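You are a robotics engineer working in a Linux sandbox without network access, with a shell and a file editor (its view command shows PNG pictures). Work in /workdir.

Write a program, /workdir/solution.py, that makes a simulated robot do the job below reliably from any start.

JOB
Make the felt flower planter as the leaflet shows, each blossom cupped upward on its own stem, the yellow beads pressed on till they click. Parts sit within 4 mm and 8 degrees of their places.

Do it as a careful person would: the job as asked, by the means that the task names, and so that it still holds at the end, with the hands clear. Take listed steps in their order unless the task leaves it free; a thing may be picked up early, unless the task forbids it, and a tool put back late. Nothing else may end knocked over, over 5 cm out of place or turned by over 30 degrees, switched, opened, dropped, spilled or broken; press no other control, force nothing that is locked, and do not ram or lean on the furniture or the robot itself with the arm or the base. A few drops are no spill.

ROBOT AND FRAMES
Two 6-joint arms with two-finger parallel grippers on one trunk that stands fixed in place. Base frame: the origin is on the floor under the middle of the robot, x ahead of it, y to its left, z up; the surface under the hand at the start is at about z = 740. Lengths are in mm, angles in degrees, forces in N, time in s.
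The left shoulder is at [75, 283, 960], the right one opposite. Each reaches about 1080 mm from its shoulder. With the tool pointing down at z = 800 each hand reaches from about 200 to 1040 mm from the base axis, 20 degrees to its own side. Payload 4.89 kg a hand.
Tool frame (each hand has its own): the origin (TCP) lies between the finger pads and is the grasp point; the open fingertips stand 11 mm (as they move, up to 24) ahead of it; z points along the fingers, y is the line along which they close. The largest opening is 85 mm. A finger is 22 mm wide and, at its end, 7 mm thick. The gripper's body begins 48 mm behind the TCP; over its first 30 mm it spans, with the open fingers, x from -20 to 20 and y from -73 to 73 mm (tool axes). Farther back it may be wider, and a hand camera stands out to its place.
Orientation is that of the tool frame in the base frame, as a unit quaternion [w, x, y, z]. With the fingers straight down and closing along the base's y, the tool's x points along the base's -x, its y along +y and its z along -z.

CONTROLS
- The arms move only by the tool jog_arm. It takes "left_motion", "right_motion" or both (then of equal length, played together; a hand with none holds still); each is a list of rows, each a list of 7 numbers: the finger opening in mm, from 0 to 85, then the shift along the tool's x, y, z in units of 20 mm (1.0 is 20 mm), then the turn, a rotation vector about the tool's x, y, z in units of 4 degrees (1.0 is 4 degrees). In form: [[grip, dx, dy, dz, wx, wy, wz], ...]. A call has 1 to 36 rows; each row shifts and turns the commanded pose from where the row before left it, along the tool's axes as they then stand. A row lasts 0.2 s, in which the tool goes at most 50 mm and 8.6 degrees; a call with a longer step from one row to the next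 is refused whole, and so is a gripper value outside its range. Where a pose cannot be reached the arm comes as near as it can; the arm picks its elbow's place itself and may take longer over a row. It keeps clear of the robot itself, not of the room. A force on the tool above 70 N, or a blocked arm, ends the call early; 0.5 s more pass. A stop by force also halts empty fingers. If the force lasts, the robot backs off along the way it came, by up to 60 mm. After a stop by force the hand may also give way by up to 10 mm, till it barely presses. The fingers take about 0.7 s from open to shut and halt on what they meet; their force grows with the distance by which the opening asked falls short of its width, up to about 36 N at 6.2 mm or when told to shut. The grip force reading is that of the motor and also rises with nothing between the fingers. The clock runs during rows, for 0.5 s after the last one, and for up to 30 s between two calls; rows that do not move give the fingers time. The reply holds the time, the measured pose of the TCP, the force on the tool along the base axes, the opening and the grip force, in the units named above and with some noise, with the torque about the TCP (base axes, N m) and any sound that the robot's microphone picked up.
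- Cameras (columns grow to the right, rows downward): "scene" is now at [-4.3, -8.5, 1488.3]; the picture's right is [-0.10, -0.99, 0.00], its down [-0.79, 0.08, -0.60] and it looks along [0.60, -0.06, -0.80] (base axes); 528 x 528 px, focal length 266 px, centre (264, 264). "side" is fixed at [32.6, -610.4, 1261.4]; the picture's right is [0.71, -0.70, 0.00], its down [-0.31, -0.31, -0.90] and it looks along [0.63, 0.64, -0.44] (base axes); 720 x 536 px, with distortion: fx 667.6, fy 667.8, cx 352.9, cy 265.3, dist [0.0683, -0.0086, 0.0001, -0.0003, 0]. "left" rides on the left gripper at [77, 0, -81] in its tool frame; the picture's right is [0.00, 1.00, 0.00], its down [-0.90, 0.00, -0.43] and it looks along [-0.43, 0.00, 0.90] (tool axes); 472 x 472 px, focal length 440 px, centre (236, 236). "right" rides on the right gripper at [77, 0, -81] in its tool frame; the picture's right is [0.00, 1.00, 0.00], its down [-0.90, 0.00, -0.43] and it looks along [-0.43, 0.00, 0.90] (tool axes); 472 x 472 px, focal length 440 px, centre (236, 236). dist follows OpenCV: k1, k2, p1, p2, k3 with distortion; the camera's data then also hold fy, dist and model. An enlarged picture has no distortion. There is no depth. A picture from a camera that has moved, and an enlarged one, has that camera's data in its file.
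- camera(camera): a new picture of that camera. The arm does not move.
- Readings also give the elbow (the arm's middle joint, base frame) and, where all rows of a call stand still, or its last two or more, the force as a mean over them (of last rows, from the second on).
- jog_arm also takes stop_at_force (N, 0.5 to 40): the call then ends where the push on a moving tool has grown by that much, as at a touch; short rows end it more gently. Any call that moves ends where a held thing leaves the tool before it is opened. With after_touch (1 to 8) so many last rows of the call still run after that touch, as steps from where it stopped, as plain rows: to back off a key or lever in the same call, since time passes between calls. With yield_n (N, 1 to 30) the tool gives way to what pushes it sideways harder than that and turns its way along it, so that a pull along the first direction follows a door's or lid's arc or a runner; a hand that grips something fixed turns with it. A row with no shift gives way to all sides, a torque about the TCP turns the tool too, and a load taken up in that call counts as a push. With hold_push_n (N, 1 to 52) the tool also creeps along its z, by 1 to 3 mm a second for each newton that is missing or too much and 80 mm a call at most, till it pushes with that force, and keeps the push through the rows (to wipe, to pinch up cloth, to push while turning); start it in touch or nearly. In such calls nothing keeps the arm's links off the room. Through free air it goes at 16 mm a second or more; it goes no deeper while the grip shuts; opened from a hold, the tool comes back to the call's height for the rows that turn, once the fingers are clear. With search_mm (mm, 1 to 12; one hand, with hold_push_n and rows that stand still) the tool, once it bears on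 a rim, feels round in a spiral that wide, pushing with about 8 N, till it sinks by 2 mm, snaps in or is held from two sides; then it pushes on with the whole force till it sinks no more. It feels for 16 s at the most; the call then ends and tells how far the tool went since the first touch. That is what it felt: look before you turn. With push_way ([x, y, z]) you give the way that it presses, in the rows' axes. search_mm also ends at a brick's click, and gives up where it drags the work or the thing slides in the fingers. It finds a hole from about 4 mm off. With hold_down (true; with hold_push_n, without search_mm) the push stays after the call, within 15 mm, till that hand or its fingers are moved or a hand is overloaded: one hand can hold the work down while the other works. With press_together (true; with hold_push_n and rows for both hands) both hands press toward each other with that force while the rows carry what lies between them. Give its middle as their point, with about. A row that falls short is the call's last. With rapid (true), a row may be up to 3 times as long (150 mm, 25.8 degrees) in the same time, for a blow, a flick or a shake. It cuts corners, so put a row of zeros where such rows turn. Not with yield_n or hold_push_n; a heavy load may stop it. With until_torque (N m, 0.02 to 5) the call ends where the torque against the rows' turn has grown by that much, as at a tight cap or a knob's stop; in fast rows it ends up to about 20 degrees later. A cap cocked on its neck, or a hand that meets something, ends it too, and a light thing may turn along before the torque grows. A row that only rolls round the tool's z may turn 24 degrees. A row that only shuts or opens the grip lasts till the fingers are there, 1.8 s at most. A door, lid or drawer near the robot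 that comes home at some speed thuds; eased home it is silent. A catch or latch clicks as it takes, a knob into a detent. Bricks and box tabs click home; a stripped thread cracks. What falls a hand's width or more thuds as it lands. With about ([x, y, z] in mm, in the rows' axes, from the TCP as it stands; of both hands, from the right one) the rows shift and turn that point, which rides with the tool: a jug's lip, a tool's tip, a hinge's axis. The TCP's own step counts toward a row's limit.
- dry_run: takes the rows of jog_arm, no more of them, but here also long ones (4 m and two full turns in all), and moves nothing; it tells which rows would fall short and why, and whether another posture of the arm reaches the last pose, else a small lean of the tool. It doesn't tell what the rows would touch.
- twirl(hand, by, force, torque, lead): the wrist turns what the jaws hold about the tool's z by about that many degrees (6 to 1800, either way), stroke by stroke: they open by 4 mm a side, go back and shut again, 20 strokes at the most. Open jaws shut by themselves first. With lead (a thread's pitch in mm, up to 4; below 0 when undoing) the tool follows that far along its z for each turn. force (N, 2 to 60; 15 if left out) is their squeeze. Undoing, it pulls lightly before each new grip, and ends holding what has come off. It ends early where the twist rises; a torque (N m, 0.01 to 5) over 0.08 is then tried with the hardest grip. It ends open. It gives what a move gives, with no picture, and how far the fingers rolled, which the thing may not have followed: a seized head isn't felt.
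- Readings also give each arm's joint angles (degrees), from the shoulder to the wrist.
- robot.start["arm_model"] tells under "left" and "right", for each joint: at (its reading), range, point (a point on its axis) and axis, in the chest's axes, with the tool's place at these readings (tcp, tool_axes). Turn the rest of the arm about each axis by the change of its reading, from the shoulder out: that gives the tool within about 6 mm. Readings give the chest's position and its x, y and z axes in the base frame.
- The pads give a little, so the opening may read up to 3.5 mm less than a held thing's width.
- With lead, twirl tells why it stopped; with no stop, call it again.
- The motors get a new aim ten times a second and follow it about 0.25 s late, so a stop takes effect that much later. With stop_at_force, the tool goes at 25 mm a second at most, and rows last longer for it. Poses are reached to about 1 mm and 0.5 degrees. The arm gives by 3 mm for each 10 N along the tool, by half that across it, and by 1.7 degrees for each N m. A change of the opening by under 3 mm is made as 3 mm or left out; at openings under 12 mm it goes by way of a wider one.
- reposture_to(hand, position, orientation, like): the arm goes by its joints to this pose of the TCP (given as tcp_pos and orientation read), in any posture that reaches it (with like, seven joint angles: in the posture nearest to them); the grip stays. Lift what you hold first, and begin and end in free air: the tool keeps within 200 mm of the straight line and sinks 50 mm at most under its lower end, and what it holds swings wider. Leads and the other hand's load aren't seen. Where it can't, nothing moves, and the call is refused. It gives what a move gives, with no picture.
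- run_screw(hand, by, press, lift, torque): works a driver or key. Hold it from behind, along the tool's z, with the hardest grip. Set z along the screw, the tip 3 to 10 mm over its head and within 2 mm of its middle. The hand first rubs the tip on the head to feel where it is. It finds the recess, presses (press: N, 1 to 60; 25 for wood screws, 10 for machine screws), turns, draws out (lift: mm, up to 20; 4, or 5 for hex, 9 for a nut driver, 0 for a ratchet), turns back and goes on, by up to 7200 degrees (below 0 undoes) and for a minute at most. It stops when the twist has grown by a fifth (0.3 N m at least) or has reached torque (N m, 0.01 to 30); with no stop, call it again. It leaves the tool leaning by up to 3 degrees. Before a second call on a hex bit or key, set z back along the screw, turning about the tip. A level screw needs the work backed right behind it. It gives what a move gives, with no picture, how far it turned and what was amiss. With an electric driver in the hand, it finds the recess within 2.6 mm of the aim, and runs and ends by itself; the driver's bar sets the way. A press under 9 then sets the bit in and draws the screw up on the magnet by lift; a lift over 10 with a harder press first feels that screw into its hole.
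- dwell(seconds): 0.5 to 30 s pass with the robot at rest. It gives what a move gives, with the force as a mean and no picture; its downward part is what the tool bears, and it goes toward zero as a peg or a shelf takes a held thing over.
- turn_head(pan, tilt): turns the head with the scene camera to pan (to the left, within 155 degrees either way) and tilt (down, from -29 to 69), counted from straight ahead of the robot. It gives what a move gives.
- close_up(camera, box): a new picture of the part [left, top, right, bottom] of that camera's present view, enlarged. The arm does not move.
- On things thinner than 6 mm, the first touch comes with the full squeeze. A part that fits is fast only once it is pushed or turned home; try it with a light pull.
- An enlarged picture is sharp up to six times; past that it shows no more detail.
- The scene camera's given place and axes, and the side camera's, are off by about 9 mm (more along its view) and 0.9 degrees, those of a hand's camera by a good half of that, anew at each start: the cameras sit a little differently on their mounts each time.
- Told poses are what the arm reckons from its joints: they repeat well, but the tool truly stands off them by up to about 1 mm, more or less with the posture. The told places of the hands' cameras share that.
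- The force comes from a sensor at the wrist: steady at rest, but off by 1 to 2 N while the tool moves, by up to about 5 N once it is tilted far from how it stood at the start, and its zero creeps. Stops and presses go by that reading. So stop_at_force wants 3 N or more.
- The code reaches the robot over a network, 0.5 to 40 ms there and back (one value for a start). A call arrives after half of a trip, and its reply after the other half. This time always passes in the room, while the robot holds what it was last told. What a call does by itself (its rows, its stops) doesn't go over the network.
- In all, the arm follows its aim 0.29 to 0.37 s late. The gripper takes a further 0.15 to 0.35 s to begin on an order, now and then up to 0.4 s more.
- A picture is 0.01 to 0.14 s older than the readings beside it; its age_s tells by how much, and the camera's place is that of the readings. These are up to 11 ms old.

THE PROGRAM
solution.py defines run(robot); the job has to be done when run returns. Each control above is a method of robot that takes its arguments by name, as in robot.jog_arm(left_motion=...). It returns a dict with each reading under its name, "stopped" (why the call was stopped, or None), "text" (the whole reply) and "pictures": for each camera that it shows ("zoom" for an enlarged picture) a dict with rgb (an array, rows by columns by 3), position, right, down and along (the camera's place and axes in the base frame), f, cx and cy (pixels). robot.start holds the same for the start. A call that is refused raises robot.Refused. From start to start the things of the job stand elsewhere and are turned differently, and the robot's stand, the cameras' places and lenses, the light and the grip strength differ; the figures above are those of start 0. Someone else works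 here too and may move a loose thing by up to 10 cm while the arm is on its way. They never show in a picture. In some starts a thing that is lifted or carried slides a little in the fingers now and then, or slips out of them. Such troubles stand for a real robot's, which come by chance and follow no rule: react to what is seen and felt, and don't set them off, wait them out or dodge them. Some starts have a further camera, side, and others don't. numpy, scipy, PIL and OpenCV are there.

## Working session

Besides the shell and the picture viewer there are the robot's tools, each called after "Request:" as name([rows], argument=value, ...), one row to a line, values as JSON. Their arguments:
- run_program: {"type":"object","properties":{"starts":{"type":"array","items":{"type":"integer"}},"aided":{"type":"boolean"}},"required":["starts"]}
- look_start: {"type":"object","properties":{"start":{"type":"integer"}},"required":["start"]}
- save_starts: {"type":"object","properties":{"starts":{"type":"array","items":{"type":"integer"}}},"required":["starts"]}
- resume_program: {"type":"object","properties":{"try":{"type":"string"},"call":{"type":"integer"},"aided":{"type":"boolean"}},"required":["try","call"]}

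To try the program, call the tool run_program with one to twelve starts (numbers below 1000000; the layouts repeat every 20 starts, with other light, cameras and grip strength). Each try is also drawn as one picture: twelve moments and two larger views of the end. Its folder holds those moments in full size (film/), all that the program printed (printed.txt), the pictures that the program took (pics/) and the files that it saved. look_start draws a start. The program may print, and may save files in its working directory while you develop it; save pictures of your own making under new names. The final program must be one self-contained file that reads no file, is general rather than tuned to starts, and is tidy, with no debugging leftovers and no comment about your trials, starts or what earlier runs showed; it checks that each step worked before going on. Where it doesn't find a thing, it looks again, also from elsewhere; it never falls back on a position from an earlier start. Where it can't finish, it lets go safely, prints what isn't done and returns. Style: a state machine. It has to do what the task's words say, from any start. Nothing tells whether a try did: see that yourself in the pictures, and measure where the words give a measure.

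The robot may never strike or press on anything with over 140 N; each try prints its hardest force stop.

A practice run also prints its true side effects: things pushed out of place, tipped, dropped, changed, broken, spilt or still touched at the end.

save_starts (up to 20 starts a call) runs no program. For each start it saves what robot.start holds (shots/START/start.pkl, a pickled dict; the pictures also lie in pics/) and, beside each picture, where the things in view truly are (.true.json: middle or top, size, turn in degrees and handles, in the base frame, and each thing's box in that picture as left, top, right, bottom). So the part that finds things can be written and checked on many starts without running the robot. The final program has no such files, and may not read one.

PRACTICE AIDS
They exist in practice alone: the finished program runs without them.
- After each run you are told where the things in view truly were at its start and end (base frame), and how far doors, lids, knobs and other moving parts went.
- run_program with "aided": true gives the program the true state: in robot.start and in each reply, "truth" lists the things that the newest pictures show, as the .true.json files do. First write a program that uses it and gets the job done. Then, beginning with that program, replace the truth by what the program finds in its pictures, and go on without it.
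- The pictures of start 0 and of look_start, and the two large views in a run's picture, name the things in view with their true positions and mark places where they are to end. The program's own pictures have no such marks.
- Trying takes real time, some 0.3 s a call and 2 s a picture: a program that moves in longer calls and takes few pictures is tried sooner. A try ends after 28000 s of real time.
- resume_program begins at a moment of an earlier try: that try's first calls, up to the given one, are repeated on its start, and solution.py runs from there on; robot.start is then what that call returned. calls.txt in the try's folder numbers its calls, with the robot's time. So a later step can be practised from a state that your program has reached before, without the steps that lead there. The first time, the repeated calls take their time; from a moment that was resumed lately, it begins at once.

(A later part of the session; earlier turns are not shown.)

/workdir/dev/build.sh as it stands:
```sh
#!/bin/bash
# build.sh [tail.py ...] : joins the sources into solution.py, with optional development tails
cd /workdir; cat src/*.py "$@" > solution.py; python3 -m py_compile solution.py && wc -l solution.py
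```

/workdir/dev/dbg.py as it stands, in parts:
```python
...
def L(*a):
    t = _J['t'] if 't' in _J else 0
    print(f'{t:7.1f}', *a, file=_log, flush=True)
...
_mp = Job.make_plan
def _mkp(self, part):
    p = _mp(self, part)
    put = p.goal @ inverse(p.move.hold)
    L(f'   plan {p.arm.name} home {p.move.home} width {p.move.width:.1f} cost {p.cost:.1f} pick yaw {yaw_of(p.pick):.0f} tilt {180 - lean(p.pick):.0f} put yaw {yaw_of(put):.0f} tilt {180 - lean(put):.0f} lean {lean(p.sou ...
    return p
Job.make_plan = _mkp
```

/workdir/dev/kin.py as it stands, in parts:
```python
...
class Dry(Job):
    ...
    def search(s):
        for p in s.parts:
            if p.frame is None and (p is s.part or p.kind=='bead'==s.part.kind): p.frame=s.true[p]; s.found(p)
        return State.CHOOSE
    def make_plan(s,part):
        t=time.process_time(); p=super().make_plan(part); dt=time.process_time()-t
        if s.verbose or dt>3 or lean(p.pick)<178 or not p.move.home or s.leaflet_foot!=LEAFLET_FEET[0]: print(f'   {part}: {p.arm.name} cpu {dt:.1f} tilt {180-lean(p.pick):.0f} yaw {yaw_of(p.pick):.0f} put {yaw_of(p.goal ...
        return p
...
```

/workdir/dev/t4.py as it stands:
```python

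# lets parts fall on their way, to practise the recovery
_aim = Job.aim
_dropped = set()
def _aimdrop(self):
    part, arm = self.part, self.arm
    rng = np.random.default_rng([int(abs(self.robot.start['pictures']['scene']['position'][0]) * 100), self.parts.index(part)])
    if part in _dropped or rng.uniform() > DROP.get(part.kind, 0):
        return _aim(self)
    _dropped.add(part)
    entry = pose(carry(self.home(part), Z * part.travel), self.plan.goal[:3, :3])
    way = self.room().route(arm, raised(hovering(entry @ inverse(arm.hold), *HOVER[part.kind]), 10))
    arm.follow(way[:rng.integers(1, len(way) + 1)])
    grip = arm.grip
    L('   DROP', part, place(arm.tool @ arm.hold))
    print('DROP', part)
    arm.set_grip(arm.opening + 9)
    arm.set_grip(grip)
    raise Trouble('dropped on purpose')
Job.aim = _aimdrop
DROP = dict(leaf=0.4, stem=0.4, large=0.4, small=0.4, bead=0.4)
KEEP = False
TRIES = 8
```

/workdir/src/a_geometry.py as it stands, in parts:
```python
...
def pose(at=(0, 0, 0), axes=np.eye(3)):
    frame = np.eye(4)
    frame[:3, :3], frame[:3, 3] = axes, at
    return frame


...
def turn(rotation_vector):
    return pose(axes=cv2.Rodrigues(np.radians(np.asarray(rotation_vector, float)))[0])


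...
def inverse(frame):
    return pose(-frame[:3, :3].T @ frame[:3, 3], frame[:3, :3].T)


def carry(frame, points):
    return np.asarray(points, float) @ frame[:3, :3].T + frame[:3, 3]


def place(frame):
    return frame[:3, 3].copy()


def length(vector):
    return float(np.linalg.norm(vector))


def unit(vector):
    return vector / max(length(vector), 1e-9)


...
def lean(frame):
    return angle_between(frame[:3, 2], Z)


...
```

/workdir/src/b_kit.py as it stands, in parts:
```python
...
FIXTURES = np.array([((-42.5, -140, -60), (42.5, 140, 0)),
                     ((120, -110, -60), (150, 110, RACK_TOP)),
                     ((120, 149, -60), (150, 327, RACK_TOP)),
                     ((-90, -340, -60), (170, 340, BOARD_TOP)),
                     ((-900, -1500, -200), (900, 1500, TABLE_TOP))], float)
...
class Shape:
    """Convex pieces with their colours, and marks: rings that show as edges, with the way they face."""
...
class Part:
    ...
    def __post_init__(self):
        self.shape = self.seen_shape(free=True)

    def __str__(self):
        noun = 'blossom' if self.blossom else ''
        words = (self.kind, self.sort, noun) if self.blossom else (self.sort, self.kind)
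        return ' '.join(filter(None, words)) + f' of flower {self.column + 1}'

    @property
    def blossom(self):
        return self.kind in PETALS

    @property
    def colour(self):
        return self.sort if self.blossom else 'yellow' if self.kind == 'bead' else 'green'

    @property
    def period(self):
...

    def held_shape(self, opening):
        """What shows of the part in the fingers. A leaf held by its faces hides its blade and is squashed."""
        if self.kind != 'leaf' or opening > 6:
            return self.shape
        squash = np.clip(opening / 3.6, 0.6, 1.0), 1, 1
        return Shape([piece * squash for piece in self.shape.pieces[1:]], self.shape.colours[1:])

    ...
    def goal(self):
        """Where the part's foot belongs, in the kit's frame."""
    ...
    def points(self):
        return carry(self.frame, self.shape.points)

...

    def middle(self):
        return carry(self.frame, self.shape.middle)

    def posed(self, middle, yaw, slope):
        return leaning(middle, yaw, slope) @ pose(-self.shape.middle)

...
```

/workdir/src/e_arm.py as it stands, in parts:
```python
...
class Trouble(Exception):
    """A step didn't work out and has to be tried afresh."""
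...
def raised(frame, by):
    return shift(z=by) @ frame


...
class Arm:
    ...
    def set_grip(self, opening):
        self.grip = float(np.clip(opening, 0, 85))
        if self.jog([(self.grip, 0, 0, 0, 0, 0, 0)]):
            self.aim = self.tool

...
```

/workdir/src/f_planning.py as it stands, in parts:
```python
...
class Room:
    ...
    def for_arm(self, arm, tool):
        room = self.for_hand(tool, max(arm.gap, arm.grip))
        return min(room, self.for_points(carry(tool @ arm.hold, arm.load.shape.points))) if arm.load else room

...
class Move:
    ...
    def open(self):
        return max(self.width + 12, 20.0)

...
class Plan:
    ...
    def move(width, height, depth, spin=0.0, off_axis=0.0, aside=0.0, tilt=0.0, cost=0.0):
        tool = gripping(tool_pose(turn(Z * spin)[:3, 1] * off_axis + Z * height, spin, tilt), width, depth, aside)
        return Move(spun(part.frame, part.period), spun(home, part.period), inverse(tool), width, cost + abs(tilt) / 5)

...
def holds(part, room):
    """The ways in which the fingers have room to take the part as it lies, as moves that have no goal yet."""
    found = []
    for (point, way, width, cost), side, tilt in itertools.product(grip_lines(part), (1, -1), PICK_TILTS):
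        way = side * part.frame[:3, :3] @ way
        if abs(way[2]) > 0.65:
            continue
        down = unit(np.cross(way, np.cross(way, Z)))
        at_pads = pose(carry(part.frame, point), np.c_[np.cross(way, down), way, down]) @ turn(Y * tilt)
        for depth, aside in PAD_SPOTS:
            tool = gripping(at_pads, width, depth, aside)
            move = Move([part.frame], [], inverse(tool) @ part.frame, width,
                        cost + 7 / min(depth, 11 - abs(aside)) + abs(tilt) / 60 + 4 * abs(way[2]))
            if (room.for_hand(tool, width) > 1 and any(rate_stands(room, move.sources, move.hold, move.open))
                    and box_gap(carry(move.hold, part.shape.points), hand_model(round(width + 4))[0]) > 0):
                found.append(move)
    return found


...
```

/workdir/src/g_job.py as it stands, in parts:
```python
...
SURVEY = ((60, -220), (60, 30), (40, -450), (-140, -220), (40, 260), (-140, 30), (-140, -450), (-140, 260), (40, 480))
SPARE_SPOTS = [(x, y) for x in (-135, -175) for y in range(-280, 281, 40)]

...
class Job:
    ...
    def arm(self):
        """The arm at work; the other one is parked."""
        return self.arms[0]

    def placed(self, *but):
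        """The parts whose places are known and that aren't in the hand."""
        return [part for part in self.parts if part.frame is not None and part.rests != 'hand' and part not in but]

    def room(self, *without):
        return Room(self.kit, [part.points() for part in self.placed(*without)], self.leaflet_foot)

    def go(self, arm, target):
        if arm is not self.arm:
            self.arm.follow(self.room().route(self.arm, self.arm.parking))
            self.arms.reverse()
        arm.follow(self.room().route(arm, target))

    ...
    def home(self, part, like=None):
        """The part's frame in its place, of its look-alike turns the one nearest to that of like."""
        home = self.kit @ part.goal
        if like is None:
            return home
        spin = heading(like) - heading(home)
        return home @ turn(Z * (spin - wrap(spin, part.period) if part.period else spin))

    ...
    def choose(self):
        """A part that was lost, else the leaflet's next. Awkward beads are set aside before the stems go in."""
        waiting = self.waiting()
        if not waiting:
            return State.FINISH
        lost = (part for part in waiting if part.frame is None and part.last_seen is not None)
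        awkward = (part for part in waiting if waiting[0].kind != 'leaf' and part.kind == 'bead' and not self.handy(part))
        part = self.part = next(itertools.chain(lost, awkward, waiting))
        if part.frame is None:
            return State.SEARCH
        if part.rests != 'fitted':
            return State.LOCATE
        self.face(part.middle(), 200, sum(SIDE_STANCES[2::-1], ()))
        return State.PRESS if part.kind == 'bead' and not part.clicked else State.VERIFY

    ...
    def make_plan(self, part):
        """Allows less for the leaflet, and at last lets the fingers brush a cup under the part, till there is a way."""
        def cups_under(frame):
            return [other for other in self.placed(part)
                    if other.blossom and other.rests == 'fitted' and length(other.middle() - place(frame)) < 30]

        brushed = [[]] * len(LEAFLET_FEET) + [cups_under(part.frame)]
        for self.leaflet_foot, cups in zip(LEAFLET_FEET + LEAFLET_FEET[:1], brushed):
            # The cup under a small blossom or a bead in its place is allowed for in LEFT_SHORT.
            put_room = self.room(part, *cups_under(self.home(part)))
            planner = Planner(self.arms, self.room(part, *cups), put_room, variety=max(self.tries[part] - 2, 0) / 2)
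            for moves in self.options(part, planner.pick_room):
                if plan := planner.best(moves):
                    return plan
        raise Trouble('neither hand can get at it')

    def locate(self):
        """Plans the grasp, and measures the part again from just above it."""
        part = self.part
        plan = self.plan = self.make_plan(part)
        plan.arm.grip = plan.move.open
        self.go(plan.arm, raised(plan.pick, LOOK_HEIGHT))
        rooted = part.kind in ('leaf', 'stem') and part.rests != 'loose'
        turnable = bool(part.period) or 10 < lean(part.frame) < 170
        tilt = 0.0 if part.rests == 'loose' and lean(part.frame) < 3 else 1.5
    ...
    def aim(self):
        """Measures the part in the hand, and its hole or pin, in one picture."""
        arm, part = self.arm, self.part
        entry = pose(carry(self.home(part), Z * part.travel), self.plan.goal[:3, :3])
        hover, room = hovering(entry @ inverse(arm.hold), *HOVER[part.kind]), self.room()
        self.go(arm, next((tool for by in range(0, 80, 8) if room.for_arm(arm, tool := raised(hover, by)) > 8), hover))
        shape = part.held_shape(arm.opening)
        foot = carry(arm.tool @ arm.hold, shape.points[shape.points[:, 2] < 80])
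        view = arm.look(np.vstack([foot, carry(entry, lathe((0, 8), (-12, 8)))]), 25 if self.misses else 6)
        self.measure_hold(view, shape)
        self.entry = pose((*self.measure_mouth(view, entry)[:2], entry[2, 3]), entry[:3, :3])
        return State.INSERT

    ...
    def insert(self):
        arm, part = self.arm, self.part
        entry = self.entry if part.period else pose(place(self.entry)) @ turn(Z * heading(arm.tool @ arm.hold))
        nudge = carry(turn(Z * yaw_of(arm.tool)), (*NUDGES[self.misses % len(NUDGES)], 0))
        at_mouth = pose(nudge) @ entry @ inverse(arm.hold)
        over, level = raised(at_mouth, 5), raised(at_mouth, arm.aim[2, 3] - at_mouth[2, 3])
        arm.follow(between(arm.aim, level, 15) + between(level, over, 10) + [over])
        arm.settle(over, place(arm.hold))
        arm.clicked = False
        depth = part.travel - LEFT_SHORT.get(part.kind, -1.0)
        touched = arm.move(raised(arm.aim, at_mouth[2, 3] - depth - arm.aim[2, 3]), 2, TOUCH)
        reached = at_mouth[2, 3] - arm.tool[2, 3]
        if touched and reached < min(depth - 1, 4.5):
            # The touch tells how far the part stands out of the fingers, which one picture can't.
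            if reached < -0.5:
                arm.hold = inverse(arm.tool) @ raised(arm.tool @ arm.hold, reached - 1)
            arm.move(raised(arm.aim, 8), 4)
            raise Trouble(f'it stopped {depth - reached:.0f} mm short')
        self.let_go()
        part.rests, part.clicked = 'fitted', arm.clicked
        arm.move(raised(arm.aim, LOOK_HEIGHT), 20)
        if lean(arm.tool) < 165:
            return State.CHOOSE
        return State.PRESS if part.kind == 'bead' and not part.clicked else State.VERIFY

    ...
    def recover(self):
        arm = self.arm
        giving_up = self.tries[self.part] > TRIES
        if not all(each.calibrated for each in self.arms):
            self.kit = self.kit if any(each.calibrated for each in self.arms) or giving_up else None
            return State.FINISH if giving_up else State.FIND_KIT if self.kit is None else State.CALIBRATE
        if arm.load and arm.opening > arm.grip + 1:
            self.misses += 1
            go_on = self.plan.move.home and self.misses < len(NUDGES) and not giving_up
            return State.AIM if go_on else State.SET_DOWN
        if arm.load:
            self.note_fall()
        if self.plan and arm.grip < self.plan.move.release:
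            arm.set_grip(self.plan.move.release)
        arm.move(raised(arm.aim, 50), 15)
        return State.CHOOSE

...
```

```bash
cd /workdir; python3 - <<'EOF'
p='src/b_kit.py'; s=open(p).read()
a=s.index("    def held_shape("); b=s.index("    @property\n    def goal(")
s=s[:a]+'''    def held_shape(self, way, ratio):
        """What shows in fingers that close along way. A leaf is squashed to the ratio, and may have its blade hidden."""
        if self.kind != 'leaf':
            return self.shape
        first = int(abs(way[0]) > 0.8)
        pieces = [piece - np.outer(piece @ way, way) * (1 - np.clip(ratio, 0.6, 1)) for piece in self.shape.pieces]
        return Shape(pieces[first:], self.shape.colours[first:])

'''+s[b:]
s=s.replace('''    def middle(self):
''','''    def gap_to(self, other):
        return cKDTree(self.points()).query(other.points())[0].min()

    def middle(self):
''')
open(p,'w').write(s)

p='src/f_planning.py'; s=open(p).read()
s=s.replace('''        way = side * part.frame[:3, :3] @ way
        if abs(way[2]) > 0.65:
            continue
''','''        way = side * part.frame[:3, :3] @ way
        if abs(way[2]) > 0.65:
            continue
        # Felt that is taken by its rim may lie a little aslant between level fingers.
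        if width > 20 and abs(way[2]) < 0.3:
            width, way = width * length(way[:2]), unit(way * (1, 1, 0))
''')
open(p,'w').write(s)

p='src/g_job.py'; s=open(p).read()
s=s.replace("for x in (-135, -175) for y","for x in (-180, -225) for y")
s=s.replace("shape = part.held_shape(arm.opening)","shape = part.held_shape(arm.hold[1, :3], arm.opening / (arm.width - 0.4))")
s=s.replace('''        """A part that was lost, else the leaflet's next. Awkward beads are set aside before the stems go in."""
''','''        """A part that was lost or has fallen on fitted ones, else the leaflet's next.

        Beads that the flowers would shut in are set aside before the stems go in.
        """
''')
s=s.replace('''        awkward = (part''','''        fallen = (part for part in waiting if part.frame is not None and part.rests == 'loose'
                  and any(other.rests == 'fitted' and other.gap_to(part) < 8 for other in self.parts))
        awkward = (part''')
s=s.replace("itertools.chain(lost, awkward, waiting)","itertools.chain(lost, fallen, awkward, waiting)")
s=s.replace('''                    return plan
        raise Trouble('neither hand can get at it')
''','''                    return plan
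        return None

    def way_to(self, part):
        """The part and a plan for it, else a neighbour that is in the way and a plan for setting that aside."""
        neighbours = [other for other in self.placed(part) if other.rests != 'fitted' and other.gap_to(part) < 45]
        for candidate in [part] + sorted(neighbours, key=part.gap_to):
            if plan := self.make_plan(candidate):
                return candidate, plan
        raise Trouble('neither hand can get at it')
''')
s=s.replace('''        part = self.part
        plan = self.plan = self.make_plan(part)
''','''        part, plan = self.part, self.plan = self.way_to(self.part)
''')
s=s.replace('''            raise Trouble(f'it stopped {depth - reached:.0f} mm short')
''','''            raise Trouble(f'it stopped {depth - reached:.0f} mm short')
        # A stem that leans in its hole is drawn upright.
        upright = (place(self.home(part)) - place(entry)) * (1, 1, 0)
        if part.blossom and length(upright) > 1.2:
            arm.move(pose(upright) @ arm.aim, 1)
''')
s=s.replace('''            # The touch tells how far the part stands out of the fingers, which one picture can't.
            if reached < -0.5:
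                arm.hold = inverse(arm.tool) @ raised(arm.tool @ arm.hold, reached - 1)
            arm.move(raised(arm.aim, 8), 4)
''','''            # The touch tells how far the part stands out of the fingers, which one picture can't.
            if reached < -0.5:
                arm.hold = inverse(arm.tool) @ raised(arm.tool @ arm.hold, reached - 1)
''')
s=s.replace('''            self.misses += 1
            go_on''','''            self.misses += 1
            arm.move(raised(arm.aim, 20), 10)
            go_on''')
s=s.replace('''        self.go(arm, next((tool for by in range(0, 80, 8) if room.for_arm(arm, tool := raised(hover, by)) > 8), hover))
''','''        hovers = [raised(hover, by) for by in range(3 * self.misses, 80, 8)]
        self.go(arm, next((tool for tool in hovers if room.for_arm(arm, tool) > 8), hovers[0]))
''')
open(p,'w').write(s)

p='dev/dbg.py'; s=open(p).read()
s=s.replace("""    p = _mp(self, part)
""","""    p = _mp(self, part)
    if p is None:
        L('   no plan for', part)
        return p
""").replace("L(f'   plan {p.arm.name}","L(f'   plan {part}: {p.arm.name}")
open(p,'w').write(s)
p='dev/kin.py'; s=open(p).read()
s=s.replace("        if s.verbose or dt>3 or","        if p is None: return p\n        if s.verbose is None: return p\n        if s.verbose or dt>8 or")
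open(p,'w').write(s)
p='dev/t4.py'; s=open(p).read()
s=s.replace("    arm.set_grip(grip)\n","    arm.move(raised(arm.aim, 45))\n    arm.set_grip(grip)\n")
open(p,'w').write(s)
EOF
cat > dev/mc.py <<'EOF'
# which landing spots have a plan
from kin import *
import base
rng=np.random.default_rng(int(sys.argv[1])); kinds=sys.argv[3:]
for n in range(int(sys.argv[2])):
    i=int(rng.integers(20)); j=Dry(i); j.verbose=None
    k=int(rng.choice([k for k,p in enumerate(j.parts) if p.kind in kinds])); p=j.parts[k]
    for q in j.parts[16:]: q.frame=j.true[q]
    for q in j.parts[:k]: q.frame=j.home(q); q.rests='fitted'; q.done=True
    a,b=p.middle(),place(j.home(p)); room=j.room(p)
    while True:
        xy=a+(b-a)*rng.uniform()+rng.normal(0,22,3)
        slope={'leaf':95,'stem':rng.choice([88]),'bead':rng.choice([0,90])}.get(p.kind,rng.choice([0,0,180]))
        fr=p.posed(xy,rng.uniform(0,360),slope)@turn(Z*rng.uniform(0,72)*p.blossom)
        l=carry(inverse(j.kit)@fr,p.shape.points)
        over=np.all((l[:,None,:2]>FIXTURES[:,0,:2])&(l[:,None,:2]<FIXTURES[:,1,:2]),axis=2).argmax(1)
        if len(set(over))>1: continue
        fr=raised(fr,FIXTURES[over[0],1,2]-l[:,2].min())
        if room.tree.query(carry(fr,p.shape.points))[0].min()>3: break
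    p.frame=fr; p.rests='loose'; j.part=p; t=time.process_time()
    try:
        q,pl=j.way_to(p); res=('home' if pl.move.home else 'aside')+('' if q is p else f' NEIGHBOUR {q}')+f' tilt {180-lean(pl.pick):.0f} cost {pl.cost:.0f}'
    except Trouble: res='NONE'
    print(i,k,p.kind,slope,(p.middle()-place(j.kit)).round(0),res,f'cpu {time.process_time()-t:.0f}',flush=True)
EOF
cd dev; (timeout 560 python3 mc.py 1 40 large small > o1.txt 2>&1 & timeout 560 python3 mc.py 2 40 leaf stem bead > o2.txt 2>&1; wait); sort -k3,3 o1.txt; sort -k3,3 o2.txt
```

```text
1 8 large 0 [ -0. 182. -28.] aside NEIGHBOUR large blue blossom of flower 3 tilt 0 cost 6 cpu 21
10 10 large 0 [ 10. 220. -28.] home tilt 0 cost 4 cpu 0
10 8 large 0 [-52. 259. -28.] home tilt 0 cost 5 cpu 0
10 8 large 180 [  1. 219. -29.] aside tilt 40 cost 29 cpu 4
10 9 large 180 [  1. 222. -29.] aside tilt 40 cost 19 cpu 2
11 9 large 180 [  5. 168. -29.] aside NEIGHBOUR large white blossom of flower 4 tilt 0 cost 6 cpu 21
11 9 large 180 [-4.  1.  5.] NONE cpu 11
12 10 large 180 [ 14. 231. -29.] aside tilt 40 cost 19 cpu 2
13 9 large 0 [-51. 165. -28.] home tilt 0 cost 5 cpu 0
15 11 large 0 [ -2. -75.   6.] NONE cpu 16
16 11 large 0 [ 83. 143. -28.] aside tilt 14 cost 7 cpu 4
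16 9 large 0 [-10. 177. -28.] aside tilt 28 cost 8 cpu 4
19 8 large 0 [ 16. 259. -28.] home tilt 0 cost 14 cpu 0
2 11 large 0 [ 72.  62. -28.] NONE cpu 18
3 9 large 180 [ 15. 192. -29.] aside tilt 14 cost 53 cpu 3
4 10 large 0 [ 90. 294. -28.] home tilt 0 cost 5 cpu 0
5 8 large 180 [ -3. 182. -29.] aside NEIGHBOUR large blue blossom of flower 3 tilt 0 cost 6 cpu 24
5 9 large 0 [-2. 66.  6.] NONE cpu 10
6 11 large 0 [ 75.  71. -28.] aside tilt 14 cost 12 cpu 3
1 13 small 0 [  4. -54.   6.] NONE cpu 20
10 14 small 180 [  11. -223.  -28.] aside tilt 40 cost 19 cpu 4
11 15 small 0 [  15. -178.  -28.] aside tilt 14 cost 7 cpu 5
12 13 small 0 [   1. -119.    6.] NONE cpu 12
13 12 small 0 [20. 64.  6.] NONE cpu 13
14 12 small 0 [20. 65.  6.] NONE cpu 15
14 13 small 0 [ 11. -65.   6.] NONE cpu 14
15 13 small 180 [ 21. -72.   6.] NONE cpu 15
16 15 small 0 [ -22. -224.  -28.] home tilt 0 cost 4 cpu 0
17 13 small 0 [  80. -163.  -28.] home tilt 0 cost 9 cpu 0
19 13 small 180 [  7. -78.   6.] NONE cpu 14
19 14 small 0 [  13. -168.  -28.] aside tilt 14 cost 8 cpu 5
19 14 small 180 [-16. -60.   6.] NONE cpu 18
3 13 small 0 [  72. -169.  -28.] home tilt 0 cost 10 cpu 0
3 14 small 180 [  3. -61.   6.] NONE cpu 18
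3 14 small 180 [ 9. 15.  6.] NONE cpu 21
7 12 small 0 [ 5. 63.  6.] NONE cpu 15
7 14 small 0 [  15. -163.  -28.] aside tilt 28 cost 10 cpu 5
7 14 small 180 [  20. -104.    6.] NONE cpu 16
8 12 small 0 [  -9. -264.  -28.] home tilt 0 cost 4 cpu 0
9 12 small 180 [  10. -181.  -28.] aside NEIGHBOUR small pink blossom of flower 3 tilt 0 cost 5 cpu 32
10 19 bead 0 [  67. -142.  -27.] aside tilt 28 cost 10 cpu 11
14 17 bead 0 [  72. -159.  -27.] aside tilt 14 cost 7 cpu 12
15 18 bead 90 [ 83. -89. -26.] aside tilt 14 cost 26 cpu 3
16 19 bead 0 [  51. -202.  -27.] home tilt 0 cost 4 cpu 1
19 17 bead 0 [  89. -177.  -27.] home tilt 0 cost 4 cpu 2
3 16 bead 0 [ 128. -154.  -27.] home tilt 0 cost 4 cpu 1
3 17 bead 90 [ 21. -67.   8.] NONE cpu 9
4 17 bead 0 [  70. -171.  -27.] home tilt 0 cost 5 cpu 2
5 17 bead 90 [  96. -214.  -26.] aside tilt 14 cost 14 cpu 3
5 18 bead 90 [  93. -214.  -26.] aside tilt 14 cost 14 cpu 3
7 18 bead 0 [  80. -163.  -27.] home tilt 0 cost 8 cpu 1
7 19 bead 90 [  62. -184.  -26.] aside tilt 14 cost 14 cpu 3
9 18 bead 0 [ 65. -98. -27.] aside tilt 28 cost 25 cpu 11
0 2 leaf 95 [ 23. -38.   5.] home tilt 42 cost 16 cpu 1
1 1 leaf 95 [-10.  22.   5.] home tilt 42 cost 20 cpu 1
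11 3 leaf 95 [ -9. -84.   5.] home tilt 62 cost 14 cpu 1
15 0 leaf 95 [  7. 110.   5.] home tilt 62 cost 15 cpu 1
16 3 leaf 95 [  73. -122.  -29.] aside tilt 0 cost 19 cpu 1
16 3 leaf 95 [  79. -148.  -29.] home tilt 52 cost 18 cpu 2
16 3 leaf 95 [ -1. -95.   5.] aside tilt 0 cost 10 cpu 1
16 3 leaf 95 [ 112. -130.  -29.] aside NEIGHBOUR bead of flower 1 tilt 0 cost 8 cpu 14
18 1 leaf 95 [ 0. 38.  5.] aside tilt 0 cost 11 cpu 1
19 2 leaf 95 [ 77.  -3. -29.] aside tilt 0 cost 12 cpu 1
19 3 leaf 95 [-22. -94.   5.] aside tilt 0 cost 11 cpu 2
2 0 leaf 95 [ 99. 133. -29.] aside tilt 0 cost 11 cpu 1
9 1 leaf 95 [ 84.  38. -29.] aside tilt 0 cost 12 cpu 1
1 7 stem 88 [ 89.  72. -27.] aside tilt 14 cost 23 cpu 2
10 5 stem 88 [ 3. 11.  7.] aside tilt 0 cost 10 cpu 2
11 4 stem 88 [ 84. 280. -27.] aside NEIGHBOUR large white blossom of flower 4 tilt 0 cost 6 cpu 17
12 4 stem 88 [10. 85.  7.] aside tilt 14 cost 11 cpu 2
18 4 stem 88 [ 40. 190. -27.] aside NEIGHBOUR large white blossom of flower 4 tilt 0 cost 6 cpu 17
2 5 stem 88 [28.  7.  7.] aside tilt 0 cost 10 cpu 3
3 5 stem 88 [ 71.  12. -27.] home tilt 42 cost 13 cpu 3
3 6 stem 88 [103. 228. -27.] aside NEIGHBOUR large white blossom of flower 4 tilt 0 cost 6 cpu 18
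4 5 stem 88 [ 81.  87. -27.] aside tilt 28 cost 11 cpu 2
5 4 stem 88 [100. 271. -27.] aside NEIGHBOUR large pink blossom of flower 2 tilt 0 cost 6 cpu 17
5 6 stem 88 [ 72. 161. -27.] aside tilt 0 cost 9 cpu 2
5 6 stem 88 [100. 167. -27.] aside tilt 0 cost 11 cpu 1
7 5 stem 88 [ 98. 133. -27.] aside tilt 0 cost 9 cpu 2
8 7 stem 88 [ 94.  52. -27.] aside tilt 14 cost 9 cpu 2
```

```bash
cd /workdir; echo "KEEP = False" > dev/t0.py; cd dev; python3 kin.py 3 | tail -3; cd ..; dev/build.sh dev/dbg.py dev/t0.py
```

```text
   long stem of flower 4: left cpu 3.3 tilt 14 yaw 60 put 60 home True foot 188.0
The planter is finished.
   time 364 cpu 29
1983 solution.py
```

Request:
run_program(starts=[22,23,26,27,28,30])

```text
start 22: the program ran to its end; ended at 680 s after 412 calls; force stops 0; side effects: none; picture: runs/016_start22/film.png
truly, at the start (base frame, mm): short stem middle [740.0, 360.0, 802.0], turned -90.0 degrees; felt leaf middle [740.0, 140.0, 786.0], turned -90.0 degrees; large purple blossom middle [570.0, 341.0, 764.0], turned -90.0 degrees; small white blossom middle [640.0, -229.0, 764.0], turned -90.0 degrees; long stem middle [740.0, 312.0, 819.0], turned -90.0 degrees; felt leaf middle [740.0, 80.0, 786.0], turned -90.0 degrees; large pink blossom middle [658.0, 341.0, 764.0], turned -90.0 degrees; small purple blossom middle [565.0, -151.0, 764.0], turned -90.0 degrees; short stem middle [740.0, 216.0, 802.0], turned -90.0 degrees; felt leaf middle [740.0, 20.0, 786.0], turned -90.0 degrees; large blue blossom middle [570.0, 253.0, 764.0], turned -90.0 degrees; small pink blossom middle [640.0, -151.0, 764.0], turned -90.0 degrees; long stem middle [740.0, 264.0, 819.0], turned -90.0 degrees; felt leaf middle [740.0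, -40.0, 786.0], turned -90.0 degrees; large white blossom middle [658.0, 253.0, 764.0], turned -90.0 degrees; small blue blossom middle [565.0, -229.0, 764.0], turned -90.0 degrees
truly, at the end (base frame, mm): short stem middle [623.0, 155.0, 816.0], turned -90.0 degrees; felt leaf middle [583.0, 155.0, 804.0], turned -90.0 degrees; large purple blossom middle [623.0, 153.0, 858.0], turned -91.0 degrees; small white blossom middle [623.0, 154.0, 861.0], turned -92.0 degrees; long stem middle [623.0, 85.0, 833.0], turned -90.0 degrees; felt leaf middle [583.0, 85.0, 804.0], turned -90.0 degrees; large pink blossom middle [623.0, 84.0, 893.0], turned -90.0 degrees; small purple blossom middle [623.0, 84.0, 896.0], turned -90.0 degrees; short stem middle [623.0, 15.0, 816.0], turned -90.0 degrees; felt leaf middle [583.0, 15.0, 804.0], turned -90.0 degrees; large blue blossom middle [623.0, 13.0, 858.0], turned -90.0 degrees; small pink blossom middle [623.0, 14.0, 861.0], turned -90.0 degrees; long stem middle [623.0, -55.0, 833.0], turned -90.0 degrees; felt leaf middle [583.0, -55.0, 804.0], turned -90.0 degrees; large white blossom middle [623.0, -56.0, 893.0], turned -90.0 degrees; small blue blossom middle [623.0, -56.0, 896.0], turned -92.0 degrees
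bead of flower 3: it is not where it was
bead of flower 4: the left arm was stopped: stopped in row 10 (left hand): the held thing left the tool; the commanded pose is now the measured one
bead of flower 2: it stopped 8 mm short
The planter is finished.

start 23: the program ran to its end; ended at 609 s after 384 calls; force stops 0; side effects: none; picture: runs/016_start23/film.png
truly, at the start (base frame, mm): short stem middle [790.0, 210.0, 802.0], turned -90.0 degrees; felt leaf middle [790.0, -10.0, 786.0], turned -90.0 degrees; large purple blossom middle [620.0, 191.0, 764.0], turned -90.0 degrees; small white blossom middle [690.0, -379.0, 764.0], turned -90.0 degrees; long stem middle [790.0, 162.0, 819.0], turned -90.0 degrees; felt leaf middle [790.0, -70.0, 786.0], turned -90.0 degrees; large pink blossom middle [708.0, 191.0, 764.0], turned -90.0 degrees; small purple blossom middle [615.0, -301.0, 764.0], turned -90.0 degrees; short stem middle [790.0, 66.0, 802.0], turned -90.0 degrees; felt leaf middle [790.0, -130.0, 786.0], turned -90.0 degrees; large blue blossom middle [620.0, 103.0, 764.0], turned -90.0 degrees; small pink blossom middle [690.0, -301.0, 764.0], turned -90.0 degrees; long stem middle [790.0, 114.0, 819.0], turned -90.0 degrees; felt leaf middle [790.0, -190.0, 786.0], turned -90.0 degrees; large white blossom middle [708.0, 103.0, 764.0], turned -90.0 degrees; small blue blossom middle [615.0, -379.0, 764.0], turned -90.0 degrees
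truly, at the end (base frame, mm): short stem middle [673.0, 5.0, 816.0], turned -90.0 degrees; felt leaf middle [633.0, 5.0, 804.0], turned -90.0 degrees; large purple blossom middle [673.0, 3.0, 858.0], turned -90.0 degrees; small white blossom middle [673.0, 4.0, 861.0], turned -91.0 degrees; long stem middle [673.0, -65.0, 833.0], turned -90.0 degrees; felt leaf middle [633.0, -65.0, 804.0], turned -90.0 degrees; large pink blossom middle [673.0, -67.0, 893.0], turned -90.0 degrees; small purple blossom middle [673.0, -66.0, 896.0], turned -90.0 degrees; short stem middle [673.0, -135.0, 816.0], turned -90.0 degrees; felt leaf middle [633.0, -135.0, 804.0], turned -89.0 degrees; large blue blossom middle [673.0, -137.0, 858.0], turned -90.0 degrees; small pink blossom middle [673.0, -136.0, 861.0], turned -91.0 degrees; long stem middle [673.0, -205.0, 833.0], turned -90.0 degrees; felt leaf middle [633.0, -205.0, 804.0], turned -89.0 degrees; large white blossom middle [673.0, -207.0, 893.0], turned -90.0 degrees; small blue blossom middle [673.0, -206.0, 896.0], turned -90.0 degrees
leaf of flower 1: the left arm fell short of its aim
leaf of flower 1: the left arm fell short of its aim
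leaf of flower 1: it is not seen in the fingers
leaf of flower 1: it is not seen in the fingers
leaf of flower 1: it is not seen in the fingers
leaf of flower 1: it is not seen in the fingers
The planter is finished.

start 26: the program ran to its end; ended at 633 s after 368 calls; force stops 0; side effects: none; picture: runs/016_start26/film.png
truly, at the start (base frame, mm): short stem middle [690.0, 310.0, 802.0], turned -90.0 degrees; felt leaf middle [690.0, 90.0, 786.0], turned -90.0 degrees; large purple blossom middle [520.0, 291.0, 764.0], turned -90.0 degrees; small white blossom middle [590.0, -279.0, 764.0], turned -90.0 degrees; long stem middle [690.0, 262.0, 819.0], turned -90.0 degrees; felt leaf middle [690.0, 30.0, 786.0], turned -90.0 degrees; large pink blossom middle [608.0, 291.0, 764.0], turned -90.0 degrees; small purple blossom middle [515.0, -201.0, 764.0], turned -90.0 degrees; short stem middle [690.0, 166.0, 802.0], turned -90.0 degrees; felt leaf middle [690.0, -30.0, 786.0], turned -90.0 degrees; large blue blossom middle [520.0, 203.0, 764.0], turned -90.0 degrees; small pink blossom middle [590.0, -201.0, 764.0], turned -90.0 degrees; long stem middle [690.0, 214.0, 819.0], turned -90.0 degrees; felt leaf middle [690.0, -90.0, 786.0], turned -90.0 degrees; large white blossom middle [608.0, 203.0, 764.0], turned -90.0 degrees; small blue blossom middle [515.0, -279.0, 764.0], turned -90.0 degrees
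truly, at the end (base frame, mm): short stem middle [573.0, 105.0, 816.0], turned -90.0 degrees; felt leaf middle [533.0, 105.0, 804.0], turned -90.0 degrees; large purple blossom middle [573.0, 104.0, 858.0], turned -90.0 degrees; small white blossom middle [573.0, 104.0, 861.0], turned -90.0 degrees; long stem middle [573.0, 35.0, 833.0], turned -90.0 degrees; felt leaf middle [533.0, 35.0, 804.0], turned -90.0 degrees; large pink blossom middle [573.0, 33.0, 893.0], turned -90.0 degrees; small purple blossom middle [573.0, 34.0, 896.0], turned -91.0 degrees; short stem middle [573.0, -35.0, 816.0], turned -89.0 degrees; felt leaf middle [533.0, -35.0, 804.0], turned -89.0 degrees; large blue blossom middle [573.0, -36.0, 858.0], turned -90.0 degrees; small pink blossom middle [573.0, -36.0, 861.0], turned -89.0 degrees; long stem middle [573.0, -105.0, 833.0], turned -90.0 degrees; felt leaf middle [533.0, -105.0, 804.0], turned -90.0 degrees; large white blossom middle [573.0, -107.0, 893.0], turned -90.0 degrees; small blue blossom middle [573.0, -106.0, 896.0], turned -90.0 degrees
The planter is finished.

start 27: the program ran to its end; ended at 640 s after 398 calls; force stops 0; side effects: none; picture: runs/016_start27/film.png
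truly, at the start (base frame, mm): short stem middle [690.0, 310.0, 802.0], turned -90.0 degrees; felt leaf middle [690.0, 90.0, 786.0], turned -90.0 degrees; large purple blossom middle [520.0, 291.0, 764.0], turned -90.0 degrees; small white blossom middle [590.0, -279.0, 764.0], turned -90.0 degrees; long stem middle [690.0, 262.0, 819.0], turned -90.0 degrees; felt leaf middle [690.0, 30.0, 786.0], turned -90.0 degrees; large pink blossom middle [608.0, 291.0, 764.0], turned -90.0 degrees; small purple blossom middle [515.0, -201.0, 764.0], turned -90.0 degrees; short stem middle [690.0, 166.0, 802.0], turned -90.0 degrees; felt leaf middle [690.0, -30.0, 786.0], turned -90.0 degrees; large blue blossom middle [520.0, 203.0, 764.0], turned -90.0 degrees; small pink blossom middle [590.0, -201.0, 764.0], turned -90.0 degrees; long stem middle [690.0, 214.0, 819.0], turned -90.0 degrees; felt leaf middle [690.0, -90.0, 786.0], turned -90.0 degrees; large white blossom middle [608.0, 203.0, 764.0], turned -90.0 degrees; small blue blossom middle [515.0, -279.0, 764.0], turned -90.0 degrees
truly, at the end (base frame, mm): short stem middle [573.0, 105.0, 816.0], turned -90.0 degrees; felt leaf middle [533.0, 105.0, 804.0], turned -90.0 degrees; large purple blossom middle [573.0, 104.0, 858.0], turned -90.0 degrees; small white blossom middle [573.0, 104.0, 861.0], turned -90.0 degrees; long stem middle [573.0, 35.0, 833.0], turned -90.0 degrees; felt leaf middle [533.0, 35.0, 804.0], turned -90.0 degrees; large pink blossom middle [573.0, 33.0, 893.0], turned -90.0 degrees; small purple blossom middle [573.0, 34.0, 896.0], turned -89.0 degrees; short stem middle [573.0, -35.0, 816.0], turned -90.0 degrees; felt leaf middle [533.0, -35.0, 804.0], turned -90.0 degrees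; large blue blossom middle [573.0, -37.0, 858.0], turned -90.0 degrees; small pink blossom middle [573.0, -36.0, 861.0], turned -90.0 degrees; long stem middle [573.0, -105.0, 833.0], turned -90.0 degrees; felt leaf middle [533.0, -105.0, 804.0], turned -90.0 degrees; large white blossom middle [573.0, -107.0, 893.0], turned -90.0 degrees; small blue blossom middle [573.0, -106.0, 896.0], turned -90.0 degrees
bead of flower 4: the right arm was stopped: stopped in row 6 (right hand): the held thing left the tool; the commanded pose is now the measured one
The planter is finished.

start 28: the program ran to its end; ended at 595 s after 375 calls; force stops 0; side effects: none; picture: runs/016_start28/film.png
truly, at the start (base frame, mm): short stem middle [740.0, 260.0, 802.0], turned -90.0 degrees; felt leaf middle [740.0, 40.0, 786.0], turned -90.0 degrees; large purple blossom middle [570.0, 241.0, 764.0], turned -90.0 degrees; small white blossom middle [640.0, -329.0, 764.0], turned -90.0 degrees; long stem middle [740.0, 212.0, 819.0], turned -90.0 degrees; felt leaf middle [740.0, -20.0, 786.0], turned -90.0 degrees; large pink blossom middle [658.0, 241.0, 764.0], turned -90.0 degrees; small purple blossom middle [565.0, -251.0, 764.0], turned -90.0 degrees; short stem middle [740.0, 116.0, 802.0], turned -90.0 degrees; felt leaf middle [740.0, -80.0, 786.0], turned -90.0 degrees; large blue blossom middle [570.0, 153.0, 764.0], turned -90.0 degrees; small pink blossom middle [640.0, -251.0, 764.0], turned -90.0 degrees; long stem middle [740.0, 164.0, 819.0], turned -90.0 degrees; felt leaf middle [740.0, -140.0, 786.0], turned -90.0 degrees; large white blossom middle [658.0, 153.0, 764.0], turned -90.0 degrees; small blue blossom middle [565.0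, -329.0, 764.0], turned -90.0 degrees
truly, at the end (base frame, mm): short stem middle [623.0, 55.0, 816.0], turned -104.0 degrees; felt leaf middle [583.0, 55.0, 804.0], turned -89.0 degrees; large purple blossom middle [623.0, 53.0, 858.0], turned -90.0 degrees; small white blossom middle [623.0, 53.0, 861.0], turned -90.0 degrees; long stem middle [623.0, -15.0, 833.0], turned -90.0 degrees; felt leaf middle [583.0, -15.0, 804.0], turned -90.0 degrees; large pink blossom middle [623.0, -17.0, 893.0], turned -90.0 degrees; small purple blossom middle [623.0, -16.0, 896.0], turned -90.0 degrees; short stem middle [623.0, -85.0, 816.0], turned -90.0 degrees; felt leaf middle [583.0, -85.0, 804.0], turned -90.0 degrees; large blue blossom middle [623.0, -87.0, 858.0], turned -90.0 degrees; small pink blossom middle [623.0, -86.0, 861.0], turned -90.0 degrees; long stem middle [623.0, -155.0, 833.0], turned -90.0 degrees; felt leaf middle [583.0, -155.0, 804.0], turned -90.0 degrees; large white blossom middle [623.0, -156.0, 893.0], turned -90.0 degrees; small blue blossom middle [623.0, -156.0, 896.0], turned -89.0 degrees
bead of flower 3: it stopped 6 mm short
The planter is finished.

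start 30: the program ran to its end; ended at 636 s after 400 calls; force stops 0; side effects: none; picture: runs/016_start30/film.png
truly, at the start (base frame, mm): short stem middle [740.0, 210.0, 802.0], turned -90.0 degrees; felt leaf middle [740.0, -10.0, 786.0], turned -90.0 degrees; large purple blossom middle [570.0, 191.0, 764.0], turned -90.0 degrees; small white blossom middle [640.0, -379.0, 764.0], turned -90.0 degrees; long stem middle [740.0, 162.0, 819.0], turned -90.0 degrees; felt leaf middle [740.0, -70.0, 786.0], turned -90.0 degrees; large pink blossom middle [658.0, 191.0, 764.0], turned -90.0 degrees; small purple blossom middle [565.0, -301.0, 764.0], turned -90.0 degrees; short stem middle [740.0, 66.0, 802.0], turned -90.0 degrees; felt leaf middle [740.0, -130.0, 786.0], turned -90.0 degrees; large blue blossom middle [570.0, 103.0, 764.0], turned -90.0 degrees; small pink blossom middle [640.0, -301.0, 764.0], turned -90.0 degrees; long stem middle [740.0, 114.0, 819.0], turned -90.0 degrees; felt leaf middle [740.0, -190.0, 786.0], turned -90.0 degrees; large white blossom middle [658.0, 103.0, 764.0], turned -90.0 degrees; small blue blossom middle [565.0, -379.0, 764.0], turned -90.0 degrees
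truly, at the end (base frame, mm): short stem middle [623.0, 5.0, 816.0], turned -90.0 degrees; felt leaf middle [583.0, 5.0, 804.0], turned -90.0 degrees; large purple blossom middle [623.0, 3.0, 858.0], turned -90.0 degrees; small white blossom middle [623.0, 4.0, 861.0], turned -90.0 degrees; long stem middle [623.0, -65.0, 833.0], turned -90.0 degrees; felt leaf middle [583.0, -65.0, 804.0], turned -90.0 degrees; large pink blossom middle [623.0, -66.0, 893.0], turned -90.0 degrees; small purple blossom middle [623.0, -66.0, 896.0], turned -90.0 degrees; short stem middle [623.0, -135.0, 816.0], turned -90.0 degrees; felt leaf middle [583.0, -135.0, 804.0], turned -90.0 degrees; large blue blossom middle [623.0, -137.0, 858.0], turned -90.0 degrees; small pink blossom middle [623.0, -136.0, 861.0], turned -90.0 degrees; long stem middle [623.0, -205.0, 833.0], turned -90.0 degrees; felt leaf middle [583.0, -205.0, 804.0], turned -90.0 degrees; large white blossom middle [623.0, -207.0, 893.0], turned -90.0 degrees; small blue blossom middle [623.0, -206.0, 896.0], turned -90.0 degrees
bead of flower 3: the fingers met something on the way down
small pink blossom of flower 3: it is 0 mm and 14 degrees off
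The planter is finished.
```

```bash
cd /workdir; grep -n "" runs/016_start23/log.txt | awk '/LOCATE leaf of flower 1/{f=1} f{print; n++} n>150{exit}' | cut -d: -f2- | cut -c1-165 | awk '/fit .*aim/{k++; if(k>3 && k%18!=1) next} {print}' | head -64
```

```text
   49.7 LOCATE leaf of flower 1 cpu 9
   49.7    plan leaf of flower 1: left home True width 4.0 cost 4.1 pick yaw -90 tilt 0 put yaw -90 tilt 0 lean 0->0 foot 188.0
   52.3       l 5  [790.23  -9.14 865.77] yaw -90.1 tilt 0.1 open 20.1 gf 0.1 F [-0.3, 0.8, -0.1] 
   52.3    fit 012_locate share 0.89 n 125 d [ 0.55 -0.06  0.01] rot [ 0.43 -0.26  1.24] at [790.6   -9.84 798.47]
   52.3 PICK leaf of flower 1 cpu 9
   55.5       l 12 {'stop_at_force': 4.0} [790.53  -9.44 812.77] yaw -89.0 tilt 0.4 open 20.1 gf 0.1 F [-0.2, 0.4, 0.3] 
   56.9       l 1  [790.53  -9.44 812.77] yaw -88.5 tilt 0.4 open 2.4 gf 30.9 F [-0.6, 0.4, 0.4] 
   58.2       l 3  [790.33  -9.54 836.47] yaw -88.5 tilt 0.4 open 3.1 gf 20.0 F [0.1, 0.5, -0.6] 
   58.2 AIM leaf of flower 1 cpu 9
   60.3       l 7  [633.24  -5.04 869.47] yaw -89.6 tilt 0.9 open 2.4 gf 31.2 F [0.9, -1.2, 18.2] 
   60.3    !!! Trouble('the left arm fell short of its aim')
   60.3 RECOVER leaf of flower 1 cpu 9
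   61.4       l 2  [632.74  -3.94 879.17] yaw -89.6 tilt 0.2 open 2.7 gf 31.3 F [-0.7, 0.6, -0.6] 
   61.4    !!! Trouble('the left arm fell short of its aim')
   61.4 RECOVER leaf of flower 1 cpu 9
   62.4       l 2  [633.24  -3.94 899.77] yaw -89.6 tilt 0.3 open 2.7 gf 30.8 F [-0.2, 0.5, -0.6] 
   62.4 AIM leaf of flower 1 cpu 9
   63.5       l 2  [634.54  -3.75 869.27] yaw -90.0 tilt 0.4 open 2.4 gf 30.7 F [-0.1, 1.8, 10.8] 
   63.5    fit 015_aim share 0.20 n 74 d [ 1.31 -0.27  0.  ] rot [ 0.57  2.94 -0.35] at [634.05  -1.17 819.48]
   63.5    fit 016_aim share 0.22 n 92 d [ 0.67  0.06 -0.  ] rot [0.64 4.14 0.02] at [634.27  -0.67 812.54]
   63.5    fit 017_aim share 0.29 n 57 d [-0.18 -0.46  0.  ] rot [ 0.91 -1.51  0.4 ] at [633.66  -7.74 819.68]
   63.5    !!! Trouble('it is not seen in the fingers')
   63.5 RECOVER leaf of flower 1 cpu 11
   66.4       l 2  [633.34  -3.74 884.17] yaw -90.1 tilt 0.5 open 2.4 gf 31.0 F [-0.1, 0.4, -0.6] 
   66.4 AIM leaf of flower 1 cpu 11
   67.5       l 2  [632.44  -3.84 869.17] yaw -89.6 tilt 0.5 open 2.4 gf 30.6 F [-0.4, 0.9, 4.0] 
   67.5    fit 034_aim share 0.19 n 77 d [ 0.97 -0.15  0.  ] rot [ 0.62  3.21 -0.1 ] at [631.95  -1.54 819.39]
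   67.5    !!! Trouble('it is not seen in the fingers')
   67.5 RECOVER leaf of flower 1 cpu 13
   70.4       l 2  [632.74  -3.94 888.07] yaw -89.6 tilt 0.6 open 2.4 gf 31.4 F [-0.6, 0.4, -0.6] 
   70.4 AIM leaf of flower 1 cpu 13
   71.5       l 2  [632.94  -4.14 870.27] yaw -89.6 tilt 0.6 open 2.4 gf 31.2 F [-0.8, 0.4, 0.1] 
   71.5    fit 053_aim share 0.17 n 77 d [ 1.52 -0.3   0.  ] rot [ 0.46  3.05 -0.29] at [632.31  -1.45 820.47]
   71.5    !!! Trouble('it is not seen in the fingers')
   71.5 RECOVER leaf of flower 1 cpu 15
   74.3       l 2  [632.94  -3.94 890.37] yaw -89.6 tilt 0.6 open 2.4 gf 31.2 F [-0.3, 0.4, -0.4] 
   74.3 AIM leaf of flower 1 cpu 15
   75.4       l 2  [633.84  -4.24 873.47] yaw -89.9 tilt 0.3 open 2.4 gf 30.9 F [-1.0, 0.6, 0.3] 
   75.4    fit 072_aim share 0.23 n 81 d [ 1.77 -0.14  0.  ] rot [ 0.79  4.73 -0.06] at [633.5    0.03 823.76]
   75.4    !!! Trouble('it is not seen in the fingers')
   75.4 RECOVER leaf of flower 1 cpu 17
   78.1       l 2  [633.54  -4.04 893.37] yaw -89.9 tilt 0.3 open 2.4 gf 31.2 F [-0.6, 0.3, 0.0] 
   78.1 SET_DOWN leaf of flower 1 cpu 17
   80.9       l 10  [475.26 -44.05 780.07] yaw -90.3 tilt 68.1 open 2.4 gf 30.7 F [0.1, 1.0, 2.4] 
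   82.5       l 6 {'stop_at_force': 4.0} [475.36 -44.05 770.77] yaw -90.3 tilt 68.0 open 2.4 gf 31.6 F [0.0, 1.2, 1.7] ["stopped in row 6 (left hand): the force on t
   83.8       l 1  [475.36 -44.15 770.97] yaw -90.3 tilt 68.0 open 16.0 gf 0.0 F [-0.1, 1.1, 1.7] 
   85.2       l 4  [474.78 -90.25 790.47] yaw -90.3 tilt 68.0 open 16.0 gf 0.0 F [-0.3, 1.2, 1.7] 
   85.2 CHOOSE leaf of flower 1 cpu 17
   85.2 SEARCH leaf of flower 1 cpu 17
   90.1       l 21  [ 434.92  -13.07 1021.67] yaw -0.1 tilt 9.9 open 85.3 gf 0.1 F [-0.3, -0.1, -0.2] 
   90.1    examine leaf of flower 1 [479.91  -6.23 738.96] area 367
   93.3       l 12  [465.18  19.27 924.77] yaw -75.2 tilt 0.3 open 85.3 gf 0.1 F [-0.6, 0.4, 0.2] 
   96.6       l 12  [437.95  -1.18 885.77] yaw 0.0 tilt 4.9 open 85.3 gf 0.1 F [-0.3, 0.6, 0.1] 
   99.5       l 11  [463.29 -31.02 888.97] yaw 75.0 tilt 0.1 open 85.3 gf 0.1 F [-1.0, 0.6, 0.0] 
   99.5    loose 098 share 0.91 n 814
   99.5    -> True [475.97   4.79 749.85] axis [-0.03 -0.97  0.23]
   99.5 CHOOSE leaf of flower 1 cpu 20
   99.5 LOCATE leaf of flower 1 cpu 20
   99.5    plan leaf of flower 1: left home True width 4.0 cost 9.5 pick yaw -91 tilt 62 put yaw -90 tilt 14 lean 76->0 foot 188.0
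  110.3       l 30  [475.6  -22.55 822.97] yaw -90.7 tilt 61.8 open 20.1 gf 0.2 F [-0.7, 0.8, 2.1] 
  110.3    fit 100_locate share 0.92 n 291 d [ 0.43 -1.17 -0.06] rot [ 0.41 -0.64  0.5 ] at [476.39   3.62 749.79]
  110.3 PICK leaf of flower 1 cpu 22
  113.8       l 13 {'stop_at_force': 4.0} [475.4  -23.85 767.57] yaw -90.1 tilt 61.8 open 20.1 gf 0.0 F [-0.2, 0.4, 2.2] 
  115.0       l 1  [475.4  -23.75 767.57] yaw -90.4 tilt 61.9 open 2.4 gf 31.3 F [-0.1, 0.6, 1.9] 
```

```bash
cd /workdir; for s in 22 23 26 27 28 30; do echo == $s; python3 - <<EOF
import re,numpy as np
L=open('/workdir/runs/016_start$s/log.txt').read().split('\n')
for i,l in enumerate(L):
    if ' AIM ' in l:
        j=i+1
        while j<len(L) and 'fit ' not in L[j] and not re.search(r'[A-Z]{4}',L[j]): j+=1
        m=re.search(r'share ([\d.]+) n (\d+) d \[(.*?)\] rot \[(.*?)\]',L[j])
        if m:
            d=np.array(m.group(3).split(),float); r=np.array(m.group(4).split(),float)
            if np.abs(d).max()>1.3 or np.abs(r).max()>2.5 or float(m.group(1))<0.66: print(l.strip()[:50],L[j].split()[2],m.group(1),m.group(2),d,r)
EOF
done
```

```text
== 22
482.4 AIM small pink blossom of flower 3 cpu 61 122_aim 0.84 302 [-0.35  0.07 -0.38] [ 4.32 -0.63 -0.43]
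525.8 AIM small blue blossom of flower 4 cpu 64 132_aim 0.86 301 [-0.71  0.15 -2.28] [ 2.03 -0.34 -0.25]
617.1 AIM bead of flower 2 cpu 75 149_aim 0.62 175 [0.95 0.18 0.02] [0.24 3.25 0.  ]
624.5 AIM bead of flower 2 cpu 75 152_aim 0.73 175 [-3.92  0.1  -0.01] [-0.35 -3.56  0.  ]
== 23
62.4 AIM leaf of flower 1 cpu 9 015_aim 0.20 74 [ 1.31 -0.27  0.  ] [ 0.57  2.94 -0.35]
66.4 AIM leaf of flower 1 cpu 11 034_aim 0.19 77 [ 0.97 -0.15  0.  ] [ 0.62  3.21 -0.1 ]
70.4 AIM leaf of flower 1 cpu 13 053_aim 0.17 77 [ 1.52 -0.3   0.  ] [ 0.46  3.05 -0.29]
74.3 AIM leaf of flower 1 cpu 15 072_aim 0.23 81 [ 1.77 -0.14  0.  ] [ 0.79  4.73 -0.06]
491.3 AIM bead of flower 1 cpu 62 191_aim 0.88 159 [1.51 0.58 0.03] [-0.55  1.08  0.  ]
== 26
== 27
== 28
306.4 AIM large blue blossom of flower 3 cpu 41 078_aim 0.91 419 [2.74 0.03 0.15] [ 0.72 -1.48 -1.47]
500.3 AIM bead of flower 3 cpu 61 119_aim 0.83 176 [1.78 0.03 0.04] [0.93 0.92 0.  ]
508.5 AIM bead of flower 3 cpu 62 122_aim 0.77 177 [-2.32  0.17 -0.01] [-0.54 -2.3  -0.  ]
== 30
469.3 AIM small purple blossom of flower 2 cpu 55 118_aim 0.86 306 [-0.26  0.12  1.31] [ 0.82 -0.5  -0.24]
489.8 AIM small blue blossom of flower 4 cpu 56 123_aim 0.85 306 [0.03 0.15 1.36] [-0.2  -0.4  -0.08]
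```

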